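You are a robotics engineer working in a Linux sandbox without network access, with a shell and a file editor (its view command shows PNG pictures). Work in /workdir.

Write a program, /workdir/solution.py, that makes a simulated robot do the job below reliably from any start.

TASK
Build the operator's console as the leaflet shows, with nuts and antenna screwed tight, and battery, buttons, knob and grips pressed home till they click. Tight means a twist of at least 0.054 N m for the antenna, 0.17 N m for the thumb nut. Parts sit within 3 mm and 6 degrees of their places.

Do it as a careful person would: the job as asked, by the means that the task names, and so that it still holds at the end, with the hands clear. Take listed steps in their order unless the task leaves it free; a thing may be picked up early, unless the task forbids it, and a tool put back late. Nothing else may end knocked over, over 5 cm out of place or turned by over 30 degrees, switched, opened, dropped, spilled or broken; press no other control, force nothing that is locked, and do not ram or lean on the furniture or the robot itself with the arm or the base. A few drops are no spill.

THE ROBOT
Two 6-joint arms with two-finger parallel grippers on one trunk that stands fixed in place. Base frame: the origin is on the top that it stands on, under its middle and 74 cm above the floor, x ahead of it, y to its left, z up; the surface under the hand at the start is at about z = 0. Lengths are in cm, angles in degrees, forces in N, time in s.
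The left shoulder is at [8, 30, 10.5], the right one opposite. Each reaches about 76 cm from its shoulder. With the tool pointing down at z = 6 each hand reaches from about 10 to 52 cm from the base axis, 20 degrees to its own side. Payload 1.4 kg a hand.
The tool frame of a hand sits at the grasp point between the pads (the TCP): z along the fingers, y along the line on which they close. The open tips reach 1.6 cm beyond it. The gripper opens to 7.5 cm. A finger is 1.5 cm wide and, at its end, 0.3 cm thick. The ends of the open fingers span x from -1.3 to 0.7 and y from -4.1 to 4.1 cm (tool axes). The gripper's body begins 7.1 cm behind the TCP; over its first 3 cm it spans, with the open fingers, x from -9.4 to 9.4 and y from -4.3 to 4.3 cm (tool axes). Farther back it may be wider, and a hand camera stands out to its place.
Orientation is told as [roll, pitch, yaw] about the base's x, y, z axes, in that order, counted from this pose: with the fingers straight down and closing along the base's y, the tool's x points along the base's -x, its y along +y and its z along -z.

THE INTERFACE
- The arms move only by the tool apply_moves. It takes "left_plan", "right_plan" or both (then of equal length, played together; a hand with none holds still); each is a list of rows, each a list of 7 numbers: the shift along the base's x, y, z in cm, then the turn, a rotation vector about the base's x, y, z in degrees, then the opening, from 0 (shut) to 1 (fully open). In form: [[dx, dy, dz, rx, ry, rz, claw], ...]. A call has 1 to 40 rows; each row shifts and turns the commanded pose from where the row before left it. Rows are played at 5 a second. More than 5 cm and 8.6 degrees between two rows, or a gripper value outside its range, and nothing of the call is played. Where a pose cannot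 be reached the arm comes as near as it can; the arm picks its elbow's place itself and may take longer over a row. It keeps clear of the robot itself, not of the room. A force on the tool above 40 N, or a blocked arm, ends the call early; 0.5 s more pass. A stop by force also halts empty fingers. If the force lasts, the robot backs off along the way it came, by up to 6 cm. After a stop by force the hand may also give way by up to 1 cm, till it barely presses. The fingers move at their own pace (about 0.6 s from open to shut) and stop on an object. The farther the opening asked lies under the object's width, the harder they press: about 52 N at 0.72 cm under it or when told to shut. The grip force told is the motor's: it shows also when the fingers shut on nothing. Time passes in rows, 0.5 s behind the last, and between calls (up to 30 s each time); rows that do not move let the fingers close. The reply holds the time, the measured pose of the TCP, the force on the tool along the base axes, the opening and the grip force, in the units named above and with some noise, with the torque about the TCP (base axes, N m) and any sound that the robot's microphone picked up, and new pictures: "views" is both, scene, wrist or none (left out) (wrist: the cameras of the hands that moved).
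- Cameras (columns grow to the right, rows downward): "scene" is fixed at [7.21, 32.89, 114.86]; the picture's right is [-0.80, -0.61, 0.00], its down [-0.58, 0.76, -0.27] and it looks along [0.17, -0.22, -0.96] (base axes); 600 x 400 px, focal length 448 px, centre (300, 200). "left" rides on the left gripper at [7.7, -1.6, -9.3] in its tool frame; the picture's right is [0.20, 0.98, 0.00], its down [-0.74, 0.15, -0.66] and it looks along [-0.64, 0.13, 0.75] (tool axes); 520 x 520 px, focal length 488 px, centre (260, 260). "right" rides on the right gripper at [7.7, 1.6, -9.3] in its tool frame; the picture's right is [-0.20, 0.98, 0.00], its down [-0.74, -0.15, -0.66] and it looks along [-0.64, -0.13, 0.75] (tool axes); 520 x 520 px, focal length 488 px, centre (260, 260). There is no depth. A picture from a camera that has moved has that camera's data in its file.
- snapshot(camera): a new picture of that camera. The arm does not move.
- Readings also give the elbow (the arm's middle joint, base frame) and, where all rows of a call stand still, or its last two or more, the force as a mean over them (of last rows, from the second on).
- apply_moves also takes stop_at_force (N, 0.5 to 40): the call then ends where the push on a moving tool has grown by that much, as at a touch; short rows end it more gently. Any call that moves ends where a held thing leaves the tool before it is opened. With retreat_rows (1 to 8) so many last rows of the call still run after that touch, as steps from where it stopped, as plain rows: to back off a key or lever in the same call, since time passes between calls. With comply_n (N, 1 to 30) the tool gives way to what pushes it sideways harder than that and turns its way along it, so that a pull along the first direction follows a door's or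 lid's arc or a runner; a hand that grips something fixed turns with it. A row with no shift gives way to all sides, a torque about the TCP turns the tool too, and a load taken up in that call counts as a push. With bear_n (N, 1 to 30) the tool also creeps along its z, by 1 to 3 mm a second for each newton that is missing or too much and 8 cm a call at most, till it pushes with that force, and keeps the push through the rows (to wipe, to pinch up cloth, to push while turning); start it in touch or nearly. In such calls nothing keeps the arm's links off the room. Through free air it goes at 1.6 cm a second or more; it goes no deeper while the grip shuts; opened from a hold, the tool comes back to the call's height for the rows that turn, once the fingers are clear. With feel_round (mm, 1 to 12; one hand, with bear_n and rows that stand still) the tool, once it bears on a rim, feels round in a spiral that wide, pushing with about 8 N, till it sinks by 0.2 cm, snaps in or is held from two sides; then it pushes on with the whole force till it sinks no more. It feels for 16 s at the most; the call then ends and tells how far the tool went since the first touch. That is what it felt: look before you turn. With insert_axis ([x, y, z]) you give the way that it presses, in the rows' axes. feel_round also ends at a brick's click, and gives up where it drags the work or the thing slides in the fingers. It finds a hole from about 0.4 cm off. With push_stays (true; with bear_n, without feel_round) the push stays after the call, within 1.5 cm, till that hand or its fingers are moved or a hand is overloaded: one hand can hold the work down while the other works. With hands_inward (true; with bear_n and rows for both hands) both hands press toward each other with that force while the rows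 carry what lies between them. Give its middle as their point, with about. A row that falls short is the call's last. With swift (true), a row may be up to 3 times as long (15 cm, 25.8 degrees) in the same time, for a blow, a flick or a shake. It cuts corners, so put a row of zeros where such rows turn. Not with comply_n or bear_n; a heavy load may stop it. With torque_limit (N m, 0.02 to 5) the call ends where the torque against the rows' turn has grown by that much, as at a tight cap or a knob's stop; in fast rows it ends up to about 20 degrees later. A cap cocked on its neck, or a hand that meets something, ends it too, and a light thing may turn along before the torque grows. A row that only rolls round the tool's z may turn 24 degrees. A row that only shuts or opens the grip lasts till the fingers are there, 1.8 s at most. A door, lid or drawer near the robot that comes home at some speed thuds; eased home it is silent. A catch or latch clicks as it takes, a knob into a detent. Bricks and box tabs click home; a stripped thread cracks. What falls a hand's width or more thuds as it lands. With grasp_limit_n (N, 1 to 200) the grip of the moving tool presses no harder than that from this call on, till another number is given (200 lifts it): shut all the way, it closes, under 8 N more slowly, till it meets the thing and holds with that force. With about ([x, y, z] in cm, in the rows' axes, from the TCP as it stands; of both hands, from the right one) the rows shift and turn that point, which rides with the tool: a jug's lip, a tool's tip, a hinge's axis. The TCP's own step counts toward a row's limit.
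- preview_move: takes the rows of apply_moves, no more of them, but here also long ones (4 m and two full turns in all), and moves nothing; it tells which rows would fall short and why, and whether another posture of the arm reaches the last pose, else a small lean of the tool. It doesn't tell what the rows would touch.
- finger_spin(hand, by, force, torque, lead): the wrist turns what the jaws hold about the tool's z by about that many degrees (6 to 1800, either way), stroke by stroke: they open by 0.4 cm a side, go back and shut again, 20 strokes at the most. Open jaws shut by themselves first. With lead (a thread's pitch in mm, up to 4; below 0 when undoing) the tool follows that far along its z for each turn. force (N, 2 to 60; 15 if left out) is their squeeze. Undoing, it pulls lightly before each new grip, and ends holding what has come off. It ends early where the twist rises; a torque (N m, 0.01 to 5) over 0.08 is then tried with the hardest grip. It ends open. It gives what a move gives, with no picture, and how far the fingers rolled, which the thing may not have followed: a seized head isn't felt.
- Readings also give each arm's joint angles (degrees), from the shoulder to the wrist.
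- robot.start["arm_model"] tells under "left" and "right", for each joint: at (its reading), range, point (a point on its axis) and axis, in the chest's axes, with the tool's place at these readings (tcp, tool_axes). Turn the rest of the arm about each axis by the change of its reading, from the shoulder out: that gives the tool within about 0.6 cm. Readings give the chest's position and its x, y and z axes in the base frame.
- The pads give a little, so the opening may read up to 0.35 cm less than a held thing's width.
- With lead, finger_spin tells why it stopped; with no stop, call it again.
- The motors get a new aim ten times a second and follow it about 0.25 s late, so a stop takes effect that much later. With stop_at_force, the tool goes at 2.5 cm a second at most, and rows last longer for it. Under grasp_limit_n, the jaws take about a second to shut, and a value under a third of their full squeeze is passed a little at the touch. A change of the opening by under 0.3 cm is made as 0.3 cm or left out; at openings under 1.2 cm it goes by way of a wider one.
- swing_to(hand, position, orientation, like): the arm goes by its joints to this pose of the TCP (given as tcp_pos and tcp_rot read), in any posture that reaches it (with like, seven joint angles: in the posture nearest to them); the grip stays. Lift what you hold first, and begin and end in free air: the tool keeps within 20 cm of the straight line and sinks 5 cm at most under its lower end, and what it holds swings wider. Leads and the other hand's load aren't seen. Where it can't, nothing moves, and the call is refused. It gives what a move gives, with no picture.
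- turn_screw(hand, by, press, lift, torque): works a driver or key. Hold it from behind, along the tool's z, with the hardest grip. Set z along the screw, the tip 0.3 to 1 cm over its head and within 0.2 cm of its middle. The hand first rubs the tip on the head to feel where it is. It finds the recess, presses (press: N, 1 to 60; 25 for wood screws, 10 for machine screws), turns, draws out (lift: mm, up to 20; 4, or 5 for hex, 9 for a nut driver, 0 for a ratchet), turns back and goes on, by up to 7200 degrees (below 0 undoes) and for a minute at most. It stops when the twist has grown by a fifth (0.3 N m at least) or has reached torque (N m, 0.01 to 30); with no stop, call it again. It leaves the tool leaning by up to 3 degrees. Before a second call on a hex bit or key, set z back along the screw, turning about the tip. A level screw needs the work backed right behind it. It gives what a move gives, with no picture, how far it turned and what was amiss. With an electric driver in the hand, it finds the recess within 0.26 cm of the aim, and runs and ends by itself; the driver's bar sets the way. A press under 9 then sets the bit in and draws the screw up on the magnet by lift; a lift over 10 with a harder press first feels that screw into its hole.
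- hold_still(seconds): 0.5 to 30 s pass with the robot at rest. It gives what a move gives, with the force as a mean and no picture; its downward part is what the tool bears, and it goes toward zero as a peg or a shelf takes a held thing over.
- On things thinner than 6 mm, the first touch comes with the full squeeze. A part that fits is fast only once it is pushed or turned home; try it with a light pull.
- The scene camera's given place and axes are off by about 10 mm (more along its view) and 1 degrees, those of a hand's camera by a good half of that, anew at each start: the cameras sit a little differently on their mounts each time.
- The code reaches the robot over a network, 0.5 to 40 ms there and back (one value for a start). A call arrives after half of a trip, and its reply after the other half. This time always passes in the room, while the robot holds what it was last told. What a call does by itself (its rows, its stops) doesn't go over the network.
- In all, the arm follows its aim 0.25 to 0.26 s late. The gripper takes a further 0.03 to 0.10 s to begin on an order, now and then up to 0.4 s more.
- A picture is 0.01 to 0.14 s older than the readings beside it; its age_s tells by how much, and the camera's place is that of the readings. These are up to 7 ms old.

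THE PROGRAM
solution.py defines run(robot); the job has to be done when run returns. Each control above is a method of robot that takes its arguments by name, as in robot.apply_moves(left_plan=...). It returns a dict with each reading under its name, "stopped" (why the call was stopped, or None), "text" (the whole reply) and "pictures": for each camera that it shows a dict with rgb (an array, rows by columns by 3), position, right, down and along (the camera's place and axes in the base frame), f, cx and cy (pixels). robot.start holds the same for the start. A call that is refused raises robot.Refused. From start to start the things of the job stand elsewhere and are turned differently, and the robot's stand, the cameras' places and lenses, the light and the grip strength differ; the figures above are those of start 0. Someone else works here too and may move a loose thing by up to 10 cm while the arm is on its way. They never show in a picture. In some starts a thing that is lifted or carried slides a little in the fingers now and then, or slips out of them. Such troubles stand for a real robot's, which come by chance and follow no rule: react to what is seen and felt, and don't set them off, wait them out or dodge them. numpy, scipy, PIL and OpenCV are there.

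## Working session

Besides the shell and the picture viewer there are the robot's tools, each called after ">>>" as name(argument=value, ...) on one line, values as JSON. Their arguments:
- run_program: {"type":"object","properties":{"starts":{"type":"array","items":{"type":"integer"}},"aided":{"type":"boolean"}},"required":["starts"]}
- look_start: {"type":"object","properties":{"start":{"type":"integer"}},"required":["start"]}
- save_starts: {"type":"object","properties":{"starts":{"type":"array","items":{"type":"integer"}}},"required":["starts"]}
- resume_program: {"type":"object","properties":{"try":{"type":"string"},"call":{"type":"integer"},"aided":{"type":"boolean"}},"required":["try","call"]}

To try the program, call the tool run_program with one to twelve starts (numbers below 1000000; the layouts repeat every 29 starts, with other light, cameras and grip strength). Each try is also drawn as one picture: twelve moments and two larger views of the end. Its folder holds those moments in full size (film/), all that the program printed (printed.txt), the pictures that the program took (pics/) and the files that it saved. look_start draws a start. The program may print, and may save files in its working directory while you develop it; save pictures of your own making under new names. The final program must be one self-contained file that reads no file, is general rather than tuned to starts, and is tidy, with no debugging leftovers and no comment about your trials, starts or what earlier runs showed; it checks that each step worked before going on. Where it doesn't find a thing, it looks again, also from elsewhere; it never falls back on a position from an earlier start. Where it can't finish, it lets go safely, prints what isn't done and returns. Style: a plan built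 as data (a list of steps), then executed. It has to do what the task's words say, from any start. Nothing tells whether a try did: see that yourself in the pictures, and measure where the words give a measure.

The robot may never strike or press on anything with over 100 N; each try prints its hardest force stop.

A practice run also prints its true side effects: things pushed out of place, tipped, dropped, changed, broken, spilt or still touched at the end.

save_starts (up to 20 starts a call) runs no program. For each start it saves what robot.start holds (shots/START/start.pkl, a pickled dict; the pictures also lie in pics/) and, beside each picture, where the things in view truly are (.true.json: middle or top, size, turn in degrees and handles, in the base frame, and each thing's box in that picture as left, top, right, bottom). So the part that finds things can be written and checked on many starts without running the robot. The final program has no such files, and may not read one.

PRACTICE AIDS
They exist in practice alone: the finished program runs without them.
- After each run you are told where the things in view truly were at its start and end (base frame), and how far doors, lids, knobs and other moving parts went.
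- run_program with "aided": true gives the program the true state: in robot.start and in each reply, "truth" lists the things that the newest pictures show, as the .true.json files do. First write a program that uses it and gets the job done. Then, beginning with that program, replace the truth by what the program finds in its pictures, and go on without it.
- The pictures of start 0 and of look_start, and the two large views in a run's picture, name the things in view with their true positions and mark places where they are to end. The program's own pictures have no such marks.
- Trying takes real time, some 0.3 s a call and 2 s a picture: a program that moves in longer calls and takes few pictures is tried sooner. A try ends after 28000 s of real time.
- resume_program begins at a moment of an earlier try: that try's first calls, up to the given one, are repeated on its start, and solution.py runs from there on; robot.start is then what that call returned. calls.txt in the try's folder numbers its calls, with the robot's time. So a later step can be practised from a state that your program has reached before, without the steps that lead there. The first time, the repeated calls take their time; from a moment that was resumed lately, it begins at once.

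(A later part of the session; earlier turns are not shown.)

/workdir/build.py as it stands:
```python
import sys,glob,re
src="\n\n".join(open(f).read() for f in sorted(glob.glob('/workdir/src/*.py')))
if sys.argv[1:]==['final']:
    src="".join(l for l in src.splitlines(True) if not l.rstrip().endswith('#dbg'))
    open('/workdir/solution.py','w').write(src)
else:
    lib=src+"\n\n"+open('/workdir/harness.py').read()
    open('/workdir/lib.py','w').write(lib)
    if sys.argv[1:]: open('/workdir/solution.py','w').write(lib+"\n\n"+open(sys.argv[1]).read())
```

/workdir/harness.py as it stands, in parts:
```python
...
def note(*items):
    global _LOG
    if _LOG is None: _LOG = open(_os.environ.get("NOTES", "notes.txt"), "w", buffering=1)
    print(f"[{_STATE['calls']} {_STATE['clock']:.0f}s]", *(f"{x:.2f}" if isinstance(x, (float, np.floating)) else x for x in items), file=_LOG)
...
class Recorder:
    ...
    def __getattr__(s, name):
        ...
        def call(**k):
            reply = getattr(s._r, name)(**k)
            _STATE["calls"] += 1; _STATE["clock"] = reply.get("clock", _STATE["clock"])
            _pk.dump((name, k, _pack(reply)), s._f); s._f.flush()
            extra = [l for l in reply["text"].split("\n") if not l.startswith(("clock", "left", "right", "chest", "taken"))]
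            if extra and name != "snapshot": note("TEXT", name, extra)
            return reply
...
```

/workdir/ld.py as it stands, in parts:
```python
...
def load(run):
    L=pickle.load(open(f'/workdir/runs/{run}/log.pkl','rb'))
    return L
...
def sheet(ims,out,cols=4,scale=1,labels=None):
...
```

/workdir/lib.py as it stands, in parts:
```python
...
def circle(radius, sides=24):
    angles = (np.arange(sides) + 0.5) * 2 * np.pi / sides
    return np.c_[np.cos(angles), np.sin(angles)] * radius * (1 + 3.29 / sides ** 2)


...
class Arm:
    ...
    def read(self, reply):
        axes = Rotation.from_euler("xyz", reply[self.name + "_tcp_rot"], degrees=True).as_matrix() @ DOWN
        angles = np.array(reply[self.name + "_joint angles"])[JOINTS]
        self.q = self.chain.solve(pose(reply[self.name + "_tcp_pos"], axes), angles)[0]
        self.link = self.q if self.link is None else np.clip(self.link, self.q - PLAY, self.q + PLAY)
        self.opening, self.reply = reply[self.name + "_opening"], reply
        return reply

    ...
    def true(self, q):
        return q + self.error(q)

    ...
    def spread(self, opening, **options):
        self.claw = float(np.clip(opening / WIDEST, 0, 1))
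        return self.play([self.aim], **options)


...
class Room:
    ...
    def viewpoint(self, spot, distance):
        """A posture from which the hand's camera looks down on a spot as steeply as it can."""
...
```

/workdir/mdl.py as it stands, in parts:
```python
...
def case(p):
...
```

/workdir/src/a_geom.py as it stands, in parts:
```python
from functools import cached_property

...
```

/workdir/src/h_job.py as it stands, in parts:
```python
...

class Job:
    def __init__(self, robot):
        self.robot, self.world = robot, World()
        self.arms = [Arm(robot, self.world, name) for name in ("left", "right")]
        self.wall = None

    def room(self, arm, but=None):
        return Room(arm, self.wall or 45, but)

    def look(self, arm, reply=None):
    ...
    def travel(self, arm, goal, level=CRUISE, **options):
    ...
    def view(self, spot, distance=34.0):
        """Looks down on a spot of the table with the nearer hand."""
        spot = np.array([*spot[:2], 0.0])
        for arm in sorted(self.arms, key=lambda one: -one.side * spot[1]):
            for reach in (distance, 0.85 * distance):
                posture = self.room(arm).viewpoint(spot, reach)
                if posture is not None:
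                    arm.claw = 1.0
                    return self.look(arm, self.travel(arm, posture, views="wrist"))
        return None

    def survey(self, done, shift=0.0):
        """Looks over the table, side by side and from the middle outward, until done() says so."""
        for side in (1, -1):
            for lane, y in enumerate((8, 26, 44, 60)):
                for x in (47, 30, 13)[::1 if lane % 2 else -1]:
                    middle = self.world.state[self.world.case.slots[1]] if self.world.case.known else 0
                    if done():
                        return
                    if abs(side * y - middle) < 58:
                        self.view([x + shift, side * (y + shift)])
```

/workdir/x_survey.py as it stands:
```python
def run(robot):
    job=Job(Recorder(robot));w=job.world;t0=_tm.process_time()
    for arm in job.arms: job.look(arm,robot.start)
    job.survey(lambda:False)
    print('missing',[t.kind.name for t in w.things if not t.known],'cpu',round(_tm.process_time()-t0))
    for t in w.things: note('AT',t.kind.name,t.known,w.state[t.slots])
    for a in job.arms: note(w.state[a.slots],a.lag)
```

```bash
cd /workdir && export OMP_NUM_THREADS=1 && python - <<'E'
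import re
p='src/h_job.py';s=open(p).read()
s=s.replace('''        for arm in sorted(self.arms, key=lambda one: -one.side * spot[1]):
            for reach in (distance, 0.85 * distance):
                posture = self.room(arm).viewpoint(spot, reach)
                if posture is not None:
                    arm.claw = 1.0
                    return self.look(arm, self.travel(arm, posture, views="wrist"))
        return None
''','''        for arm in sorted(self.arms, key=lambda one: -one.side * spot[1])[:1 if abs(spot[1]) > 12 else 2]:
            for reach in (distance, 0.85 * distance, 1.15 * distance):
                posture = self.room(arm).viewpoint(spot, reach)
                if posture is not None:
                    arm.claw = 1.0
                    with suppress(Trouble):
                        return self.look(arm, self.travel(arm, posture, views="wrist"))
        note("NO VIEW", spot)  #dbg
        return None
''')
open(p,'w').write(s)
p='src/a_geom.py';s=open(p).read()
s=s.replace("from functools import","from contextlib import suppress\nfrom functools import")
open(p,'w').write(s)
p='harness.py';s=open(p).read()
s=s.replace('if not l.startswith(("clock"','if l and not l.startswith(("clock"')
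open(p,'w').write(s)
E
python build.py x_survey.py && cd scratch && time python ../fake.py x_survey.py 3 && grep -E "LOOK|NO V" notes.txt | cut -c1-100
```

```text
missing ['case', 'leaflet', 'dish', 'face panel', 'circuit board', 'joystick module', 'joystick module', 'radio module', 'battery', 'antenna', 'dust boot', 'dust boot', 'stop button', 'ball grip', 'ball grip', 'dial knob', 'thumb nut', 'thumb nut', 'green button', 'yellow button', 'blue button', 'white button'] cpu 3
[0 0s] LOOK left [39.45 28.98 10.91] seen ['face panel']
[0 0s] LOOK right [ 39.8  -29.42  11.92] seen []
[4 4s] LOOK left [16.14  7.26 21.67] seen []
[5 5s] LOOK left [30.62 10.41 22.34] seen []
[6 6s] LOOK left [43.17 10.73 21.19] seen []
[7 7s] LOOK left [45.61 23.84 22.91] seen []
[8 8s] LOOK left [28.25 23.32 21.61] seen []
[8 8s] NO VIEW [13. 26.  0.]
[8 8s] NO VIEW [13. 44.  0.]
[9 15s] LOOK left [26.11 38.41 20.82] seen []
[10 16s] LOOK left [43.7  38.33 20.89] seen []
[11 22s] LOOK left [13.88 -5.74 22.06] seen []
[13 27s] LOOK right [ 30.49 -10.11  22.16] seen []
[14 28s] LOOK right [43.77 -6.96 21.5 ] seen []
[15 29s] LOOK right [ 45.88 -28.35  21.71] seen []
[16 30s] LOOK right [ 28.25 -23.56  21.25] seen []
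[16 30s] NO VIEW [ 13. -26.   0.]
[17 32s] LOOK right [ 17.55 -43.56  15.71] seen []
[18 34s] LOOK right [ 27.71 -44.07  22.54] seen []
[19 35s] LOOK right [ 45.02 -45.17  21.62] seen []
real	0m3.213s
user	0m3.122s
sys	0m0.080s
```

```bash
cd /workdir && export OMP_NUM_THREADS=1 && cat > t20.py <<'E'
import json,glob,numpy as np,cv2
im=np.full((700,1400,3),255,np.uint8)
P=lambda x,y:(int(700-10*y),int(650-10*x))
for s in range(29):
    seen={}
    for f in glob.glob(f'/workdir/shots/{s}/pics/*.true.json'):
        d=json.load(open(f));d=d if isinstance(d,list) else d.get('things',d)
        for t in d:
            c=t.get('centre') or t.get('middle');seen[(t['name'],round(c[0]),round(c[1]))]=c
    for (n,_,_),c in seen.items():
        col=(0,0,255) if 'panel' in n else (0,160,0) if 'board' in n else (200,0,200) if ('dish' in n or 'ball' in n and 'grip' not in n or 'leaflet' in n) else (0,0,0)
        cv2.circle(im,P(*c[:2]),4 if col!=(0,0,0) else 2,col,-1)
for y in(-30,30): cv2.circle(im,P(6.5,y),55,(128,128,128));cv2.circle(im,P(6.5,y),460,(200,200,200))
for x in range(0,70,10): cv2.line(im,P(x,70),P(x,-70),(230,230,230))
for y in range(-70,71,10): cv2.line(im,P(0,y),P(65,y),(230,230,230))
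cv2.imwrite('/workdir/tmp/spread.png',im)
E
python t20.py
```

```text
(no output)
```

View /workdir/tmp/spread.png

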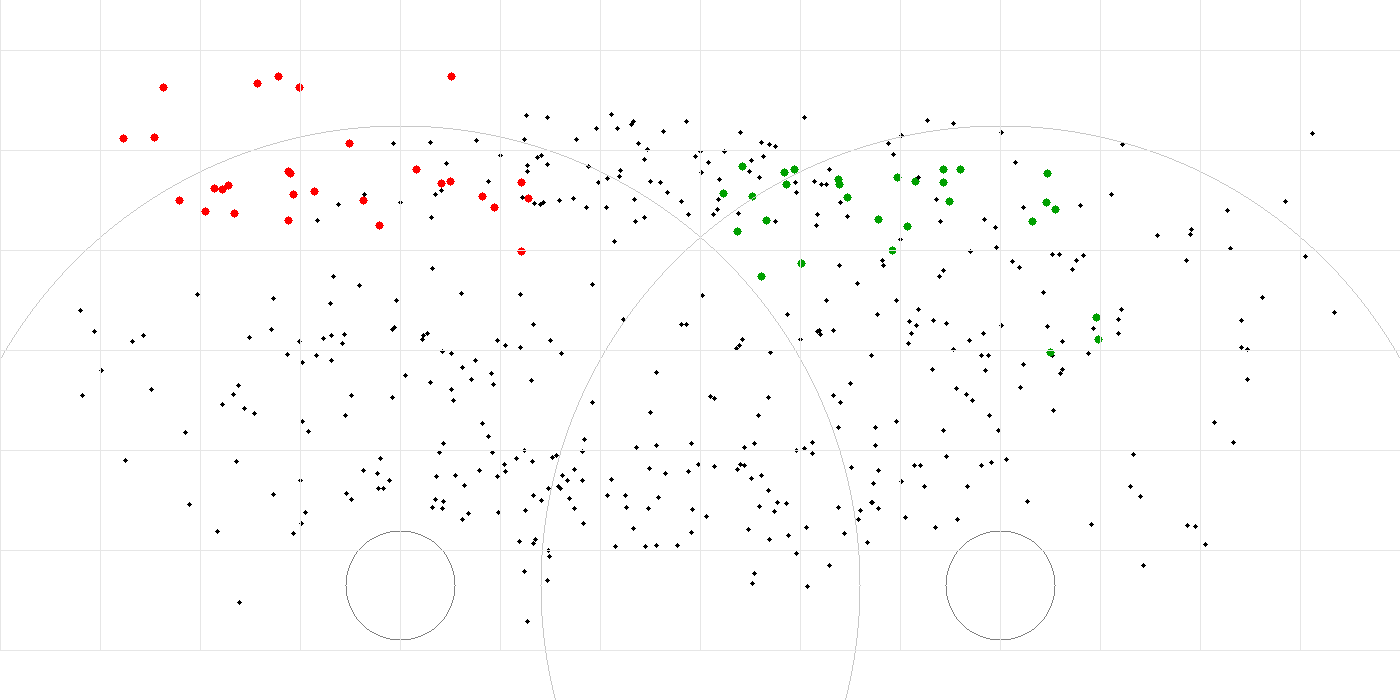

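```bash
cd /workdir && export OMP_NUM_THREADS=1 && python - <<'E'
p='src/h_job.py';s=open(p).read()
s=s.replace('''            for lane, y in enumerate((8, 26, 44, 60)):
                for x in (47, 30, 13)[::1 if lane % 2 else -1]:
                    middle = self.world.state[self.world.case.slots[1]] if self.world.case.known else 0
                    if done():
                        return
                    if abs(side * y - middle) < 58:
                        self.view([x + shift, side * (y + shift)])''','''            for x, y in LOOKOUTS:
                middle = self.world.state[self.world.case.slots[1]] if self.world.case.known else 0
                if done():
                    return
                if abs(side * y - middle) < 56:
                    self.view([x + shift, side * (y + shift)])''')
s=s.replace('''class Job:''','''LOOKOUTS = [(31, 8), (13, 11), (46, 8), (47, 26), (33, 25), (22, 32), (13, 50), (30, 46), (47, 44), (44, 58), (28, 60)]


class Job:''')
open(p,'w').write(s)
E
python build.py x_survey.py && cd scratch && time python ../fake.py x_survey.py 3 && grep -E "LOOK|NO V" notes.txt | cut -c1-100
```

```text
missing ['case', 'leaflet', 'dish', 'face panel', 'circuit board', 'joystick module', 'joystick module', 'radio module', 'battery', 'antenna', 'dust boot', 'dust boot', 'stop button', 'ball grip', 'ball grip', 'dial knob', 'thumb nut', 'thumb nut', 'green button', 'yellow button', 'blue button', 'white button'] cpu 3
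[0 0s] LOOK left [39.45 28.98 10.91] seen ['face panel']
[0 0s] LOOK right [ 39.8  -29.42  11.92] seen []
[4 4s] LOOK left [30.59 10.2  22.1 ] seen []
[5 5s] LOOK left [13.34 13.12 16.53] seen []
[6 7s] LOOK left [46.79 10.55 21.67] seen []
[7 9s] LOOK left [45.6  23.88 22.  ] seen []
[8 10s] LOOK left [31.23 22.39 21.68] seen []
[9 11s] LOOK left [25.1  28.53 15.86] seen []
[9 11s] NO VIEW [13. 50.  0.]
[10 12s] LOOK left [27.81 34.25 18.14] seen []
[11 18s] LOOK left [43.33 36.98 14.66] seen []
[13 24s] LOOK right [ 31.5  -10.1   22.13] seen []
[14 25s] LOOK right [ 10.22 -10.59  21.07] seen []
[15 27s] LOOK right [ 46.27 -10.65  21.42] seen []
[16 28s] LOOK right [ 45.54 -28.44  21.89] seen []
[17 29s] LOOK right [ 31.34 -27.    21.75] seen []
[18 31s] LOOK right [ 26.73 -33.01  15.68] seen []
[19 32s] LOOK right [ 19.95 -41.7   19.37] seen []
[20 34s] LOOK right [ 27.54 -46.06  21.46] seen []
[21 35s] LOOK right [ 45.08 -45.15  21.64] seen []
real	0m3.482s
user	0m3.342s
sys	0m0.132s
```

>>> run_program(starts=[0,1,3,5,8,12,20,28])

```text
start 0: the program ran to its end; ended at 62 s after 21 calls; force stops 0; side effects: none; picture: runs/009_start0/film.png
truly, at the start (base frame, cm): circuit board middle [48.1, -9.4, 2.1], turned -73.0 degrees; face panel middle [47.7, 41.0, 1.0], turned -90.0 degrees; radio module middle [17.2, -5.1, 2.3], turned 30.0 degrees; joystick module middle [48.4, 11.2, 3.6], turned 26.0 degrees; dust boot middle [30.9, 40.1, 1.0], turned 146.0 degrees; joystick module middle [26.7, -15.0, 3.6], turned -139.0 degrees; dust boot middle [24.0, -35.3, 1.0], turned -17.0 degrees; battery middle [45.8, 3.3, 1.2], turned 7.0 degrees; antenna middle [39.6, -35.9, 3.1], turned -120.0 degrees; ball grip middle [31.5, 55.7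, 1.4], turned -33.0 degrees; thumb nut middle [13.8, 39.5, 0.8], turned -20.0 degrees; ball grip middle [18.8, -29.1, 1.4], turned -98.0 degrees; thumb nut middle [15.3, 4.2, 0.8], turned -105.0 degrees; green button middle [45.6, -41.1, 0.7], turned -24.0 degrees; yellow button middle [15.1, 34.9, 0.7], turned -12.0 degrees; blue button middle [53.6, 8.9, 0.7], turned 172.0 degrees
truly, at the end (base frame, cm): circuit board middle [48.1, -9.4, 2.1], turned -73.0 degrees; face panel middle [47.7, 41.0, 1.0], turned -90.0 degrees; radio module middle [17.2, -5.1, 2.3], turned 30.0 degrees; joystick module middle [48.4, 11.2, 3.6], turned 26.0 degrees; dust boot middle [30.9, 40.1, 1.0], turned 146.0 degrees; joystick module middle [26.7, -15.0, 3.6], turned -139.0 degrees; dust boot middle [24.0, -35.3, 1.0], turned -17.0 degrees; battery middle [45.8, 3.3, 1.2], turned 7.0 degrees; antenna middle [39.6, -35.9, 3.1], turned -120.0 degrees; ball grip middle [31.5, 55.7, 1.4], turned -33.0 degrees; thumb nut middle [13.8, 39.5, 0.8], turned -20.0 degrees; ball grip middle [18.8, -29.1, 1.4], turned -98.0 degrees; thumb nut middle [15.3, 4.2, 0.8], turned -105.0 degrees; green button middle [45.6, -41.1, 0.7], turned -24.0 degrees; blue button middle [53.6, 8.9, 0.7], turned 172.0 degrees; stop button middle [37.9, -26.2, 1.2], turned 1.0 degrees
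missing ['case', 'dish'] cpu 14

start 1: the program ran to its end; ended at 59 s after 21 calls; force stops 0; side effects: none; picture: runs/009_start1/film.png
truly, at the start (base frame, cm): circuit board middle [33.3, -39.6, 2.1], turned -67.0 degrees; face panel middle [44.3, 20.6, 1.0], turned -85.0 degrees; radio module middle [43.6, -11.7, 2.3], turned -140.0 degrees; joystick module middle [31.0, 15.0, 3.6], turned 50.0 degrees; dust boot middle [14.8, -17.2, 1.0], turned -149.0 degrees; joystick module middle [12.3, -10.6, 3.6], turned -162.0 degrees; dust boot middle [50.7, -18.8, 1.0], turned 156.0 degrees; battery middle [19.3, 14.8, 1.2], turned 48.0 degrees; antenna middle [50.6, -42.2, 3.1], turned -110.0 degrees; ball grip middle [14.3, 26.8, 1.4], turned -102.0 degrees; thumb nut middle [32.1, 30.8, 0.8], turned -39.0 degrees; ball grip middle [35.3, -56.2, 1.4], turned 130.0 degrees; thumb nut middle [12.5, -48.7, 0.8], turned -42.0 degrees; green button middle [51.7, -61.2, 0.7], turned -153.0 degrees; yellow button middle [31.0, 20.3, 0.7], turned 178.0 degrees; blue button middle [19.6, -43.3, 0.7], turned -123.0 degrees
truly, at the end (base frame, cm): circuit board middle [33.3, -39.6, 2.1], turned -67.0 degrees; face panel middle [44.3, 20.6, 1.0], turned -85.0 degrees; radio module middle [43.6, -11.7, 2.3], turned -140.0 degrees; joystick module middle [31.0, 15.0, 3.6], turned 50.0 degrees; dust boot middle [14.8, -17.2, 1.0], turned -149.0 degrees; joystick module middle [12.3, -10.6, 3.6], turned -162.0 degrees; dust boot middle [50.7, -18.8, 1.0], turned 156.0 degrees; battery middle [19.3, 14.8, 1.2], turned 48.0 degrees; antenna middle [50.6, -42.2, 3.1], turned -110.0 degrees; ball grip middle [14.3, 26.8, 1.4], turned -102.0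 degrees; thumb nut middle [32.1, 30.8, 0.8], turned -39.0 degrees; ball grip middle [35.3, -56.2, 1.4], turned 130.0 degrees; thumb nut middle [12.5, -48.7, 0.8], turned -42.0 degrees; yellow button middle [31.0, 20.3, 0.7], turned 178.0 degrees; blue button middle [19.6, -43.3, 0.7], turned -123.0 degrees; white button middle [29.3, 3.8, 0.7], turned -96.0 degrees
missing ['dish'] cpu 11

start 3: the program ran to its end; ended at 61 s after 22 calls; force stops 0; side effects: none; picture: runs/009_start3/film.png
truly, at the start (base frame, cm): circuit board middle [47.7, -34.7, 2.1], turned -102.0 degrees; face panel middle [57.4, 24.9, 1.0], turned 19.0 degrees; radio module middle [45.8, -9.6, 2.3], turned 56.0 degrees; joystick module middle [30.3, 18.0, 3.6], turned 24.0 degrees; dust boot middle [49.9, -2.4, 1.0], turned 6.0 degrees; joystick module middle [12.4, -49.5, 3.6], turned 110.0 degrees; dust boot middle [16.7, -17.3, 1.0], turned -115.0 degrees; battery middle [10.5, 2.3, 1.2], turned -177.0 degrees; antenna middle [42.1, -49.1, 3.1], turned -115.0 degrees; ball grip middle [22.7, 21.8, 1.4], turned -12.0 degrees; thumb nut middle [17.5, -6.1, 0.8], turned -4.0 degrees; ball grip middle [44.9, -58.5, 1.4], turned 9.0 degrees; thumb nut middle [53.0, -22.7, 0.8], turned 166.0 degrees; yellow button middle [44.9, 1.9, 0.7], turned 97.0 degrees; blue button middle [29.7, -38.8, 0.7], turned 28.0 degrees; white button middle [36.6, 10.8, 0.7], turned 41.0 degrees
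truly, at the end (base frame, cm): circuit board middle [47.7, -34.7, 2.1], turned -102.0 degrees; face panel middle [57.4, 24.9, 1.0], turned 19.0 degrees; radio module middle [45.8, -9.6, 2.3], turned 56.0 degrees; joystick module middle [30.3, 18.0, 3.6], turned 24.0 degrees; dust boot middle [49.9, -2.4, 1.0], turned 6.0 degrees; joystick module middle [12.4, -49.5, 3.6], turned 110.0 degrees; dust boot middle [16.7, -17.3, 1.0], turned -115.0 degrees; battery middle [10.5, 2.3, 1.2], turned -177.0 degrees; antenna middle [42.1, -49.1, 3.1], turned -115.0 degrees; ball grip middle [22.7, 21.8, 1.4], turned -12.0 degrees; thumb nut middle [17.5, -6.1, 0.8], turned -4.0 degrees; ball grip middle [44.9, -58.5, 1.4], turned 9.0 degrees; thumb nut middle [53.0, -22.7, 0.8], turned 166.0 degrees; green button middle [14.7, -30.9, 0.7], turned -49.0 degrees; yellow button middle [44.9, 1.9, 0.7], turned 97.0 degrees; blue button middle [29.7, -38.8, 0.7], turned 28.0 degrees
missing ['leaflet', 'dish', 'battery', 'green button', 'white button'] cpu 11

start 5: the program ran to its end; ended at 4 s after 2 calls; force stops 0; side effects: none; picture: runs/009_start5/film.png
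truly, at the start (base frame, cm): circuit board middle [38.7, -10.1, 2.1], turned 1.0 degrees; face panel middle [43.7, 46.6, 1.0], turned -88.0 degrees; radio module middle [25.2, -1.4, 2.3], turned -1.0 degrees; joystick module middle [18.0, 33.7, 3.6], turned 86.0 degrees; dust boot middle [14.6, 51.1, 1.0], turned -55.0 degrees; joystick module middle [47.8, -0.1, 3.6], turned 161.0 degrees; dust boot middle [19.4, -24.6, 1.0], turned 129.0 degrees; battery middle [48.5, 17.3, 1.2], turned -3.0 degrees; antenna middle [53.3, -10.4, 3.1], turned -106.0 degrees; ball grip middle [44.8, 30.0, 1.4], turned 172.0 degrees; thumb nut middle [17.0, 40.0, 0.8], turned -82.0 degrees; ball grip middle [32.6, 1.9, 1.4], turned -7.0 degrees; thumb nut middle [13.1, -15.8, 0.8], turned 115.0 degrees; green button middle [31.0, -26.9, 0.7], turned 8.0 degrees; yellow button middle [32.1, 42.9, 0.7], turned -86.0 degrees; blue button middle [48.0, 8.0, 0.7], turned 180.0 degrees
truly, at the end (base frame, cm): circuit board middle [38.7, -10.1, 2.1], turned 1.0 degrees; face panel middle [43.7, 46.6, 1.0], turned -88.0 degrees; radio module middle [25.2, -1.4, 2.3], turned -1.0 degrees; joystick module middle [18.0, 33.7, 3.6], turned 86.0 degrees; dust boot middle [14.6, 51.1, 1.0], turned -55.0 degrees; joystick module middle [47.8, -0.1, 3.6], turned 161.0 degrees; dust boot middle [19.4, -24.6, 1.0], turned 129.0 degrees; battery middle [48.5, 17.3, 1.2], turned -3.0 degrees; antenna middle [53.3, -10.4, 3.1], turned -106.0 degrees; ball grip middle [44.8, 30.0, 1.4], turned 172.0 degrees; thumb nut middle [17.0, 40.0, 0.8], turned -82.0 degrees; ball grip middle [32.6, 1.9, 1.4], turned -7.0 degrees; thumb nut middle [13.1, -15.8, 0.8], turned 115.0 degrees; green button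 middle [31.0, -26.9, 0.7], turned 8.0 degrees; yellow button middle [32.1, 42.9, 0.7], turned -86.0 degrees; blue button middle [48.0, 8.0, 0.7], turned 180.0 degrees
missing ['case', 'leaflet', 'dish', 'face panel', 'circuit board', 'joystick module', 'joystick module', 'radio module', 'battery', 'antenna', 'dust boot', 'dust boot', 'stop button', 'ball grip', 'ball grip', 'dial knob', 'thumb nut', 'thumb nut', 'green button', 'yellow button', 'blue button', 'white button'] cpu 10

start 8: the program ran to its end; ended at 64 s after 23 calls; force stops 0; side effects: none; picture: runs/009_start8/film.png
truly, at the start (base frame, cm): circuit board middle [44.9, -24.9, 2.1], turned -61.0 degrees; face panel middle [46.9, 25.0, 1.0], turned -87.0 degrees; radio module middle [46.6, -12.1, 2.3], turned 51.0 degrees; joystick module middle [29.7, 13.9, 3.6], turned -95.0 degrees; dust boot middle [15.5, 7.5, 1.0], turned 176.0 degrees; joystick module middle [11.1, -6.9, 3.6], turned -74.0 degrees; dust boot middle [28.0, -28.5, 1.0], turned 164.0 degrees; battery middle [18.5, -4.4, 1.2], turned -159.0 degrees; antenna middle [39.0, -37.6, 3.1], turned -53.0 degrees; ball grip middle [7.0, 15.3, 1.4], turned 25.0 degrees; thumb nut middle [17.5, 13.8, 0.8], turned 43.0 degrees; thumb nut middle [14.2, -17.8, 0.8], turned -111.0 degrees; green button middle [22.0, -29.8, 0.7], turned 157.0 degrees; blue button middle [43.7, -3.8, 0.7], turned -51.0 degrees; white button middle [27.1, 22.9, 0.7], turned -171.0 degrees; dial knob middle [27.5, 29.5, 0.9], turned 117.0 degrees
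truly, at the end (base frame, cm): circuit board middle [44.9, -24.9, 2.1], turned -61.0 degrees; face panel middle [46.9, 25.0, 1.0], turned -87.0 degrees; radio module middle [46.6, -12.1, 2.3], turned 51.0 degrees; joystick module middle [29.7, 13.9, 3.6], turned -95.0 degrees; dust boot middle [15.5, 7.5, 1.0], turned 176.0 degrees; joystick module middle [11.1, -6.9, 3.6], turned -74.0 degrees; dust boot middle [28.0, -28.5, 1.0], turned 164.0 degrees; battery middle [18.5, -4.4, 1.2], turned -159.0 degrees; antenna middle [39.0, -37.6, 3.1], turned -53.0 degrees; ball grip middle [7.0, 15.3, 1.4], turned 25.0 degrees; thumb nut middle [17.5, 13.8, 0.8], turned 43.0 degrees; ball grip middle [37.1, -47.9, 1.4], turned -66.0 degrees; thumb nut middle [14.2, -17.8, 0.8], turned -111.0 degrees; green button middle [22.0, -29.8, 0.7], turned 157.0 degrees; blue button middle [43.7, -3.8, 0.7], turned -51.0 degrees; white button middle [27.1, 22.9, 0.7], turned -171.0 degrees
missing ['dish'] cpu 12

start 12: the program ran to its end; ended at 58 s after 23 calls; force stops 0; side effects: none; picture: runs/009_start12/film.png
truly, at the start (base frame, cm): circuit board middle [45.3, -14.7, 2.1], turned -102.0 degrees; face panel middle [45.6, 40.7, 1.0], turned -84.0 degrees; radio module middle [50.1, 5.3, 2.3], turned 169.0 degrees; joystick module middle [16.2, 31.7, 3.6], turned 119.0 degrees; dust boot middle [31.2, 37.7, 1.0], turned -24.0 degrees; joystick module middle [29.5, -35.2, 3.6], turned 137.0 degrees; dust boot middle [44.3, 11.4, 1.0], turned -103.0 degrees; battery middle [15.5, 9.3, 1.2], turned -83.0 degrees; antenna middle [38.9, -31.2, 3.1], turned -69.0 degrees; ball grip middle [14.2, 25.8, 1.4], turned -79.0 degrees; thumb nut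 middle [30.9, 56.8, 0.8], turned 16.0 degrees; ball grip middle [33.6, -17.7, 1.4], turned -153.0 degrees; green button middle [45.1, 6.6, 0.7], turned 166.0 degrees; yellow button middle [20.0, 17.6, 0.7], turned -89.0 degrees; blue button middle [31.9, -11.7, 0.7], turned -94.0 degrees; white button middle [25.0, 24.7, 0.7], turned -173.0 degrees
truly, at the end (base frame, cm): circuit board middle [45.3, -14.7, 2.1], turned -102.0 degrees; face panel middle [45.6, 40.7, 1.0], turned -84.0 degrees; radio module middle [50.1, 5.3, 2.3], turned 169.0 degrees; joystick module middle [16.2, 31.7, 3.6], turned 119.0 degrees; dust boot middle [31.2, 37.7, 1.0], turned -24.0 degrees; joystick module middle [29.5, -35.2, 3.6], turned 137.0 degrees; dust boot middle [44.3, 11.4, 1.0], turned -103.0 degrees; battery middle [15.5, 9.3, 1.2], turned -83.0 degrees; antenna middle [38.9, -31.2, 3.1], turned -69.0 degrees; ball grip middle [14.2, 25.8, 1.4], turned -79.0 degrees; thumb nut middle [30.9, 56.8, 0.8], turned 16.0 degrees; ball grip middle [33.6, -17.7, 1.4], turned -153.0 degrees; green button middle [45.1, 6.6, 0.7], turned 166.0 degrees; yellow button middle [20.0, 17.6, 0.7], turned -89.0 degrees; blue button middle [31.9, -11.7, 0.7], turned -94.0 degrees; white button middle [25.0, 24.7, 0.7], turned -173.0 degrees
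missing ['dish'] cpu 11

start 20: the program ran to its end; ended at 55 s after 21 calls; force stops 0; side effects: none; picture: runs/009_start20/film.png
truly, at the start (base frame, cm): circuit board middle [45.4, -5.2, 2.1], turned -82.0 degrees; face panel middle [46.2, 48.6, 1.0], turned -95.0 degrees; radio module middle [49.3, 16.3, 2.3], turned 57.0 degrees; joystick module middle [14.0, 17.5, 3.6], turned -125.0 degrees; dust boot middle [18.9, 46.4, 1.0], turned -1.0 degrees; joystick module middle [29.8, -7.0, 3.6], turned 27.0 degrees; dust boot middle [19.7, -11.2, 1.0], turned 35.0 degrees; battery middle [32.6, 1.4, 1.2], turned 152.0 degrees; antenna middle [30.7, -20.8, 3.1], turned -58.0 degrees; ball grip middle [24.2, 45.6, 1.4], turned -11.0 degrees; thumb nut middle [31.6, 35.6, 0.8], turned 30.0 degrees; ball grip middle [38.3, -31.9, 1.4], turned 47.0 degrees; thumb nut middle [43.3, 26.9, 0.8], turned 138.0 degrees; green button middle [12.7, 11.7, 0.7], turned 162.0 degrees; yellow button middle [31.9, 60.6, 0.7], turned 14.0 degrees; blue button middle [41.1, -20.0, 0.7], turned 144.0 degrees
truly, at the end (base frame, cm): circuit board middle [45.4, -5.2, 2.1], turned -82.0 degrees; face panel middle [46.2, 48.6, 1.0], turned -95.0 degrees; radio module middle [49.3, 16.3, 2.3], turned 57.0 degrees; dust boot middle [18.9, 46.4, 1.0], turned -1.0 degrees; joystick module middle [29.8, -7.0, 3.6], turned 27.0 degrees; dust boot middle [19.7, -11.2, 1.0], turned 35.0 degrees; battery middle [32.6, 1.4, 1.2], turned 152.0 degrees; antenna middle [30.7, -20.8, 3.1], turned -58.0 degrees; ball grip middle [24.2, 45.6, 1.4], turned -11.0 degrees; thumb nut middle [31.6, 35.6, 0.8], turned 30.0 degrees; ball grip middle [38.3, -31.9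, 1.4], turned 47.0 degrees; thumb nut middle [43.3, 26.9, 0.8], turned 138.0 degrees; green button middle [12.7, 11.7, 0.7], turned 162.0 degrees; yellow button middle [31.9, 60.6, 0.7], turned 14.0 degrees; blue button middle [41.1, -20.0, 0.7], turned 144.0 degrees; white button middle [28.1, 52.2, 0.7], turned 102.0 degrees
missing ['leaflet', 'dish', 'antenna', 'thumb nut'] cpu 12

start 28: the program ran to its end; ended at 58 s after 21 calls; force stops 0; side effects: none; picture: runs/009_start28/film.png
truly, at the start (base frame, cm): circuit board middle [37.4, -6.1, 2.1], turned 15.0 degrees; face panel middle [51.3, 54.6, 1.0], turned 177.0 degrees; radio module middle [45.6, 33.6, 2.3], turned -58.0 degrees; dust boot middle [18.9, 16.8, 1.0], turned -74.0 degrees; joystick module middle [13.9, -7.4, 3.6], turned -156.0 degrees; dust boot middle [12.2, 6.7, 1.0], turned -156.0 degrees; battery middle [37.4, 36.7, 1.2], turned 166.0 degrees; antenna middle [37.4, -23.9, 3.1], turned -92.0 degrees; ball grip middle [28.0, 59.9, 1.4], turned -43.0 degrees; thumb nut middle [34.0, 62.0, 0.8], turned 166.0 degrees; ball grip middle [22.3, -17.5, 1.4], turned 34.0 degrees; thumb nut middle [14.9, 25.7, 0.8], turned 118.0 degrees; green button middle [20.0, -9.6, 0.7], turned -125.0 degrees; yellow button middle [49.5, 15.9, 0.7], turned -123.0 degrees; blue button middle [49.5, 20.0, 0.7], turned 15.0 degrees; white button middle [45.0, 14.1, 0.7], turned 21.0 degrees
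truly, at the end (base frame, cm): circuit board middle [37.4, -6.1, 2.1], turned 15.0 degrees; face panel middle [51.3, 54.6, 1.0], turned 177.0 degrees; radio module middle [45.6, 33.6, 2.3], turned -58.0 degrees; dust boot middle [18.9, 16.8, 1.0], turned -74.0 degrees; joystick module middle [13.9, -7.4, 3.6], turned -156.0 degrees; dust boot middle [12.2, 6.7, 1.0], turned -156.0 degrees; battery middle [37.4, 36.7, 1.2], turned 166.0 degrees; antenna middle [37.4, -23.9, 3.1], turned -92.0 degrees; ball grip middle [28.0, 59.9, 1.4], turned -43.0 degrees; thumb nut middle [34.0, 62.0, 0.8], turned 166.0 degrees; ball grip middle [22.3, -17.5, 1.4], turned 34.0 degrees; thumb nut middle [14.9, 25.7, 0.8], turned 118.0 degrees; green button middle [20.0, -9.6, 0.7], turned -125.0 degrees; yellow button middle [49.5, 15.9, 0.7], turned -123.0 degrees; blue button middle [49.5, 20.0, 0.7], turned 15.0 degrees; white button middle [45.0, 14.1, 0.7], turned 21.0 degrees
missing ['dish', 'dust boot', 'thumb nut', 'thumb nut'] cpu 14
```

```bash
cd /workdir/runs && head -30 009_start5/notes.txt | cut -c1-220; grep -E "LOOK|NO V|STOP|TEXT|fingers" 009_start0/notes.txt | cut -c1-220
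```

```text
[0 0s] fingers left 0.51 2.73 [-0.44 -0.47 -0.36  0.05 -0.33  0.01]
[0 0s]  blob 13488 [42.2  57.46] [('dish', '0.14 0.41 0.47'), ('circuit board', '0.04 0.15 0.61'), ('face panel', '0.03 0.12 0.64')]
[0 0s]  blob 3362 [31.91 80.94] [('leaflet', '0.92 0.99 0.01'), ('radio module', '0.13 0.28 0.51'), ('radio module', '0.12 0.26 0.51')]
[0 0s] LOOK left [20.49 62.35 10.6 ] seen []
[0 0s] fingers right 0.86 3.48 [-0.08  0.71  0.24 -0.36 -0.21  0.26]
[0 0s]  blob 14791 [ 52.89 -24.92] [('dish', '0.19 0.40 0.65'), ('face panel', '0.01 0.05 0.49'), ('face panel', '0.00 0.04 0.67')]
[0 0s]  blob 10029 [ 47.94 -45.83] [('face panel', '0.00 0.06 0.64'), ('face panel', '0.00 0.03 0.22'), ('face panel', '0.00 0.01 0.30')]
[0 0s]  blob 4118 [ 75.53 -27.53] [('leaflet', '0.90 0.95 0.02'), ('dish', '0.05 0.14 0.29'), ('joystick module', '0.03 0.15 0.74')]
[0 0s]  blob 1530 [ 48.67 -18.94] [('dust boot', '0.16 0.27 0.60'), ('dial knob', '0.15 0.32 0.93'), ('radio module', '0.12 0.29 0.40')]
[0 0s] LOOK right [ 39.84 -29.39  12.05] seen []
[2 4s] NO VIEW [31.  8.  0.]
[2 4s] NO VIEW [13. 11.  0.]
[2 4s] NO VIEW [46.  8.  0.]
[2 4s] NO VIEW [47. 26.  0.]
[2 4s] NO VIEW [33. 25.  0.]
[2 4s] NO VIEW [22. 32.  0.]
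[2 4s] NO VIEW [13. 50.  0.]
[2 4s] NO VIEW [30. 46.  0.]
[2 4s] NO VIEW [47. 44.  0.]
[2 4s] NO VIEW [31. -8.  0.]
[2 4s] NO VIEW [ 13. -11.   0.]
[2 4s] NO VIEW [46. -8.  0.]
[2 4s] NO VIEW [ 47. -26.   0.]
[2 4s] NO VIEW [ 33. -25.   0.]
[2 4s] NO VIEW [ 22. -32.   0.]
[2 4s] NO VIEW [ 13. -50.   0.]
[2 4s] NO VIEW [ 30. -46.   0.]
[2 4s] NO VIEW [ 47. -44.   0.]
[2 4s] AT case False [0. 0. 0.]
[2 4s] AT leaflet False [0. 0. 0.]
[0 0s] fingers left 0.57 2.59 [ 0.31  0.46 -0.11  0.   -0.46 -0.29]
[0 0s] LOOK left [39.86 29.29 11.03] seen []
[0 0s] fingers right 0.52 2.84 [-0.4   0.36 -0.09 -0.07  0.02  0.54]
[0 0s] LOOK right [ 39.52 -29.83  12.89] seen ['stop button', 'antenna', 'green button']
[4 8s] LOOK left [30.23 10.04 23.29] seen ['battery', 'radio module', 'thumb nut']
[5 11s] LOOK left [11.05 13.61 21.66] seen ['thumb nut']
[6 14s] LOOK left [46.59 11.87 21.51] seen ['battery', 'leaflet', 'joystick module', 'blue button']
[7 17s] LOOK left [44.82 23.45 21.48] seen ['leaflet', 'face panel']
[8 20s] LOOK left [28.2  23.84 21.44] seen ['face panel', 'dust boot', 'white button']
[9 23s] LOOK left [26.55 26.57 21.15] seen ['face panel', 'white button', 'thumb nut', 'dial knob', 'yellow button']
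[9 23s] NO VIEW [13. 50.  0.]
[10 26s] LOOK left [27.65 33.85 18.59] seen ['face panel', 'dust boot', 'ball grip']
[11 34s] LOOK left [47.63 38.1  15.22] seen ['face panel']
[13 43s] LOOK right [ 31.1  -11.19  21.34] seen ['radio module', 'battery', 'thumb nut', 'joystick module']
[14 45s] LOOK right [ 13.96 -13.78  21.91] seen ['radio module', 'thumb nut']
[15 48s] LOOK right [ 42.2  -13.91  20.15] seen ['leaflet', 'battery', 'circuit board']
[16 51s] LOOK right [ 46.02 -28.8   21.65] seen ['circuit board', 'antenna', 'green button']
[17 52s] LOOK right [ 31.5  -27.55  21.6 ] seen ['joystick module', 'stop button', 'dust boot']
[18 55s] LOOK right [ 23.13 -31.39  16.61] seen ['dust boot', 'ball grip']
[19 57s] LOOK right [ 19.5  -41.78  18.87] seen []
[20 60s] LOOK right [ 26.94 -46.48  21.33] seen ['antenna']
[21 62s] LOOK right [ 44.83 -45.78  21.18] seen ['antenna', 'green button']
```

```bash
cd /workdir && python - <<'E'
import pickle,numpy as np
cases=pickle.load(open('tmp/cases.pkl','rb'))
for s in range(29):
    d=pickle.load(open(f'shots/{s}/start.pkl','rb'))
    l,r=d['left_tcp_pos'],d['right_tcp_pos']
    if abs(l[1]-29.5)>2 or abs(r[1]+29.5)>2 or abs(l[2]-11)>2 or abs(r[2]-11.5)>2: print(s,l,d['left_tcp_rot'],r,d['right_tcp_rot'],d['left_joint angles'])
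print(type(cases), cases[5] if 5 in cases else None)
E
grep -E "blob|FOUND" runs/009_start0/notes.txt | cut -c1-200 | head -40
```

```text
5 [20.43, 62.38, 10.81] [0.2, 0.5, 1.2] [39.78, -29.39, 12.25] [0.8, 1.0, -0.4] [-59.6, 23.0, 0.0, 80.7, 76.3, 90.6, -58.5]
14 [22.35, 61.64, 10.96] [0.6, 0.2, 1.3] [39.84, -29.4, 12.15] [0.8, 1.2, -0.6] [-56.6, 23.5, 0.0, 79.7, 76.4, 90.5, -55.4]
18 [18.7, 62.88, 10.75] [0.0, 0.7, 1.1] [39.83, -29.44, 12.14] [0.6, 1.2, -0.4] [-62.3, 22.3, 0.0, 81.9, 76.0, 90.6, -61.2]
<class 'dict'> (np.float64(30.30901869817493), np.float64(17.982213138530444), np.float64(-89.7944064643637))
[0 0s]  blob 48746 [46.75 35.13] [('face panel', '0.10 0.17 0.54'), ('dish', '0.06 0.12 0.69'), ('face panel', '0.03 0.08 0.68')]
[0 0s]  blob 11023 [64.77 25.04] [('case', '0.06 0.24 0.21'), ('case', '0.05 0.18 0.27'), ('case', '0.05 0.18 0.24')]
[0 0s]  blob 2992 [39.06 19.85] [('dial knob', '0.39 0.66 0.50'), ('white button', '0.37 0.54 0.60'), ('radio module', '0.13 0.20 0.23')]
[0 0s]  blob 32792 [ 49.77 -27.98] [('dish', '0.22 0.48 1.00'), ('face panel', '0.01 0.07 0.82'), ('circuit board', '0.01 0.08 0.99')]
[0 0s]  blob 6342 [ 38.46 -26.01] [('stop button', '0.53 0.85 0.99'), ('battery', '0.03 0.17 0.90'), ('battery', '0.02 0.18 0.59')]
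[0 0s]  FOUND stop button [ 38.13 -26.13  34.55] False
[0 0s]  blob 2593 [ 40.25 -37.38] [('antenna', '0.42 0.86 1.00')]
[0 0s]  FOUND antenna [ 39.13 -36.21  37.73] False
[0 0s]  blob 1352 [ 45.69 -42.53] [('green button', '0.68 0.91 1.00')]
[0 0s]  FOUND green button [ 45.27 -42.09  41.33] False
[4 8s]  blob 90145 [32.2   8.13] [('case', '0.25 0.35 0.97'), ('case', '0.23 0.33 0.96'), ('leaflet', '0.20 0.58 0.22')]
[4 8s]  blob 4525 [45.42 -5.6 ] [('circuit board', '0.55 0.91 0.16'), ('radio module', '0.01 0.27 0.62'), ('radio module', '0.01 0.21 0.58')]
[4 8s]  blob 4054 [46.44  3.08] [('battery', '0.48 0.74 0.95'), ('battery', '0.37 0.62 0.92'), ('battery', '0.16 0.40 0.89')]
[4 8s]  FOUND battery [46.06  3.41  5.1 ] False
[4 8s]  blob 2150 [15.04 -9.02] [('radio module', '0.49 0.84 1.00'), ('radio module', '0.42 0.77 1.00'), ('radio module', '0.29 0.54 1.00')]
[4 8s]  FOUND radio module [16.06 -7.84 28.94] False
[4 8s]  blob 2059 [20.25 14.84] [('joystick module', '0.07 0.27 1.00'), ('joystick module', '0.06 0.19 1.00'), ('joystick module', '0.05 0.18 1.00')]
[4 8s]  blob 1100 [14.39  2.16] [('thumb nut', '0.55 0.88 1.00'), ('yellow button', '0.15 0.30 1.00'), ('antenna', '0.03 0.25 1.00')]
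[4 8s]  FOUND thumb nut [14.95  2.47 42.02] False
[4 8s]  blob 901 [47.54  8.78] [('joystick module', '0.59 0.93 0.28'), ('joystick module', '0.59 0.89 0.28'), ('joystick module', '0.28 0.49 0.31')]
[4 8s]  blob 155 [24.17 24.1 ] [('dial knob', '0.00 0.00 0.07'), ('white button', '0.00 0.00 0.07')]
[5 11s]  blob 26212 [25.51  3.23] [('case', '0.36 0.47 0.24'), ('leaflet', '0.29 0.42 0.09'), ('case', '0.23 0.28 0.23')]
[5 11s]  blob 15343 [-2.63  0.79] [('dish', '0.06 0.20 0.70'), ('face panel', '0.01 0.06 0.58'), ('face panel', '0.01 0.07 0.57')]
[5 11s]  blob 10661 [ 5.45 23.64] [('dish', '0.18 0.48 0.41'), ('face panel', '0.07 0.22 0.29'), ('circuit board', '0.07 0.48 0.40')]
[5 11s]  blob 298 [23.59 27.48] [('dial knob', '0.40 0.59 0.75'), ('white button', '0.33 0.58 0.78'), ('battery', '0.05 0.58 0.24')]
[6 14s]  blob 34595 [33.96  3.67] [('case', '0.20 0.29 0.34'), ('leaflet', '0.19 0.39 0.10'), ('case', '0.12 0.16 0.27')]
[6 14s]  blob 27385 [61.56  2.81] [('leaflet', '0.63 0.99 0.09'), ('case', '0.15 0.38 0.28'), ('case', '0.12 0.32 0.26')]
[6 14s]  FOUND leaflet [ 57.3    6.31 -89.82] False
[6 14s]  blob 2929 [47.71 10.59] [('joystick module', '0.61 0.83 1.00'), ('joystick module', '0.36 0.53 1.00'), ('joystick module', '0.36 0.53 1.00')]
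[6 14s]  FOUND joystick module [47.63 10.63 25.53] False
[6 14s]  blob 2116 [48.99 -4.83] [('radio module', '0.02 0.34 0.40'), ('radio module', '0.01 0.29 0.32'), ('radio module', '0.01 0.15 0.44')]
[6 14s]  blob 832 [53.14  8.52] [('blue button', '0.73 0.80 1.00')]
[6 14s]  FOUND blue button [ 53.07   8.61 -41.61] False
[6 14s]  blob 163 [41.06 26.8 ] [('white button', '0.01 0.09 0.96'), ('antenna', '0.00 0.00 0.05'), ('dial knob', '0.00 0.00 0.11')]
[7 17s]  blob 37395 [45.66 37.94] [('face panel', '0.70 0.93 0.64'), ('face panel', '0.21 0.31 0.63'), ('face panel', '0.12 0.26 0.65')]
[7 17s]  FOUND face panel [ 46.62  42.31 -90.22] False
[7 17s]  blob 16037 [34.66 17.95] [('case', '0.14 0.23 0.13'), ('case', '0.12 0.22 0.10'), ('dish', '0.11 0.22 0.36')]
[7 17s]  blob 2897 [46.74 12.15] [('joystick module', '0.55 0.82 0.60'), ('joystick module', '0.37 0.57 0.59'), ('joystick module', '0.36 0.56 0.59')]
[7 17s]  blob 142 [32.02 40.18] [('antenna', '0.00 0.00 0.07'), ('dial knob', '0.00 0.00 0.11')]
[8 20s]  blob 45402 [29.12 14.65] [('case', '0.41 0.50 0.33'), ('case', '0.41 0.49 0.33'), ('case', '0.15 0.26 0.50')]
```

```bash
cd /workdir && cat > sheet.py <<'E'
import sys,cv2,numpy as np,glob
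# sheet.py RUN n1 n2 ... : overlay pictures side by side
run=sys.argv[1];ims=[]
sc=float(sys.argv[2])
for n in sys.argv[3:]:
    im=cv2.imread(f'/workdir/runs/{run}/looks/{int(n):04d}.jpg');im=cv2.resize(im,None,fx=sc,fy=sc,interpolation=cv2.INTER_AREA);cv2.putText(im,n,(5,20),0,.7,(255,255,255),2);ims.append(im)
k=int(np.ceil(np.sqrt(len(ims)*1.3))) if len(ims)>3 else len(ims)
while len(ims)%k: ims.append(ims[0]*0)
cv2.imwrite('/workdir/tmp/s.png',np.vstack([np.hstack(ims[i:i+k]) for i in range(0,len(ims),k)]))
E
python sheet.py 009_start0 0.5 4 6 13 15 16 21
```

```text
(no output)
```

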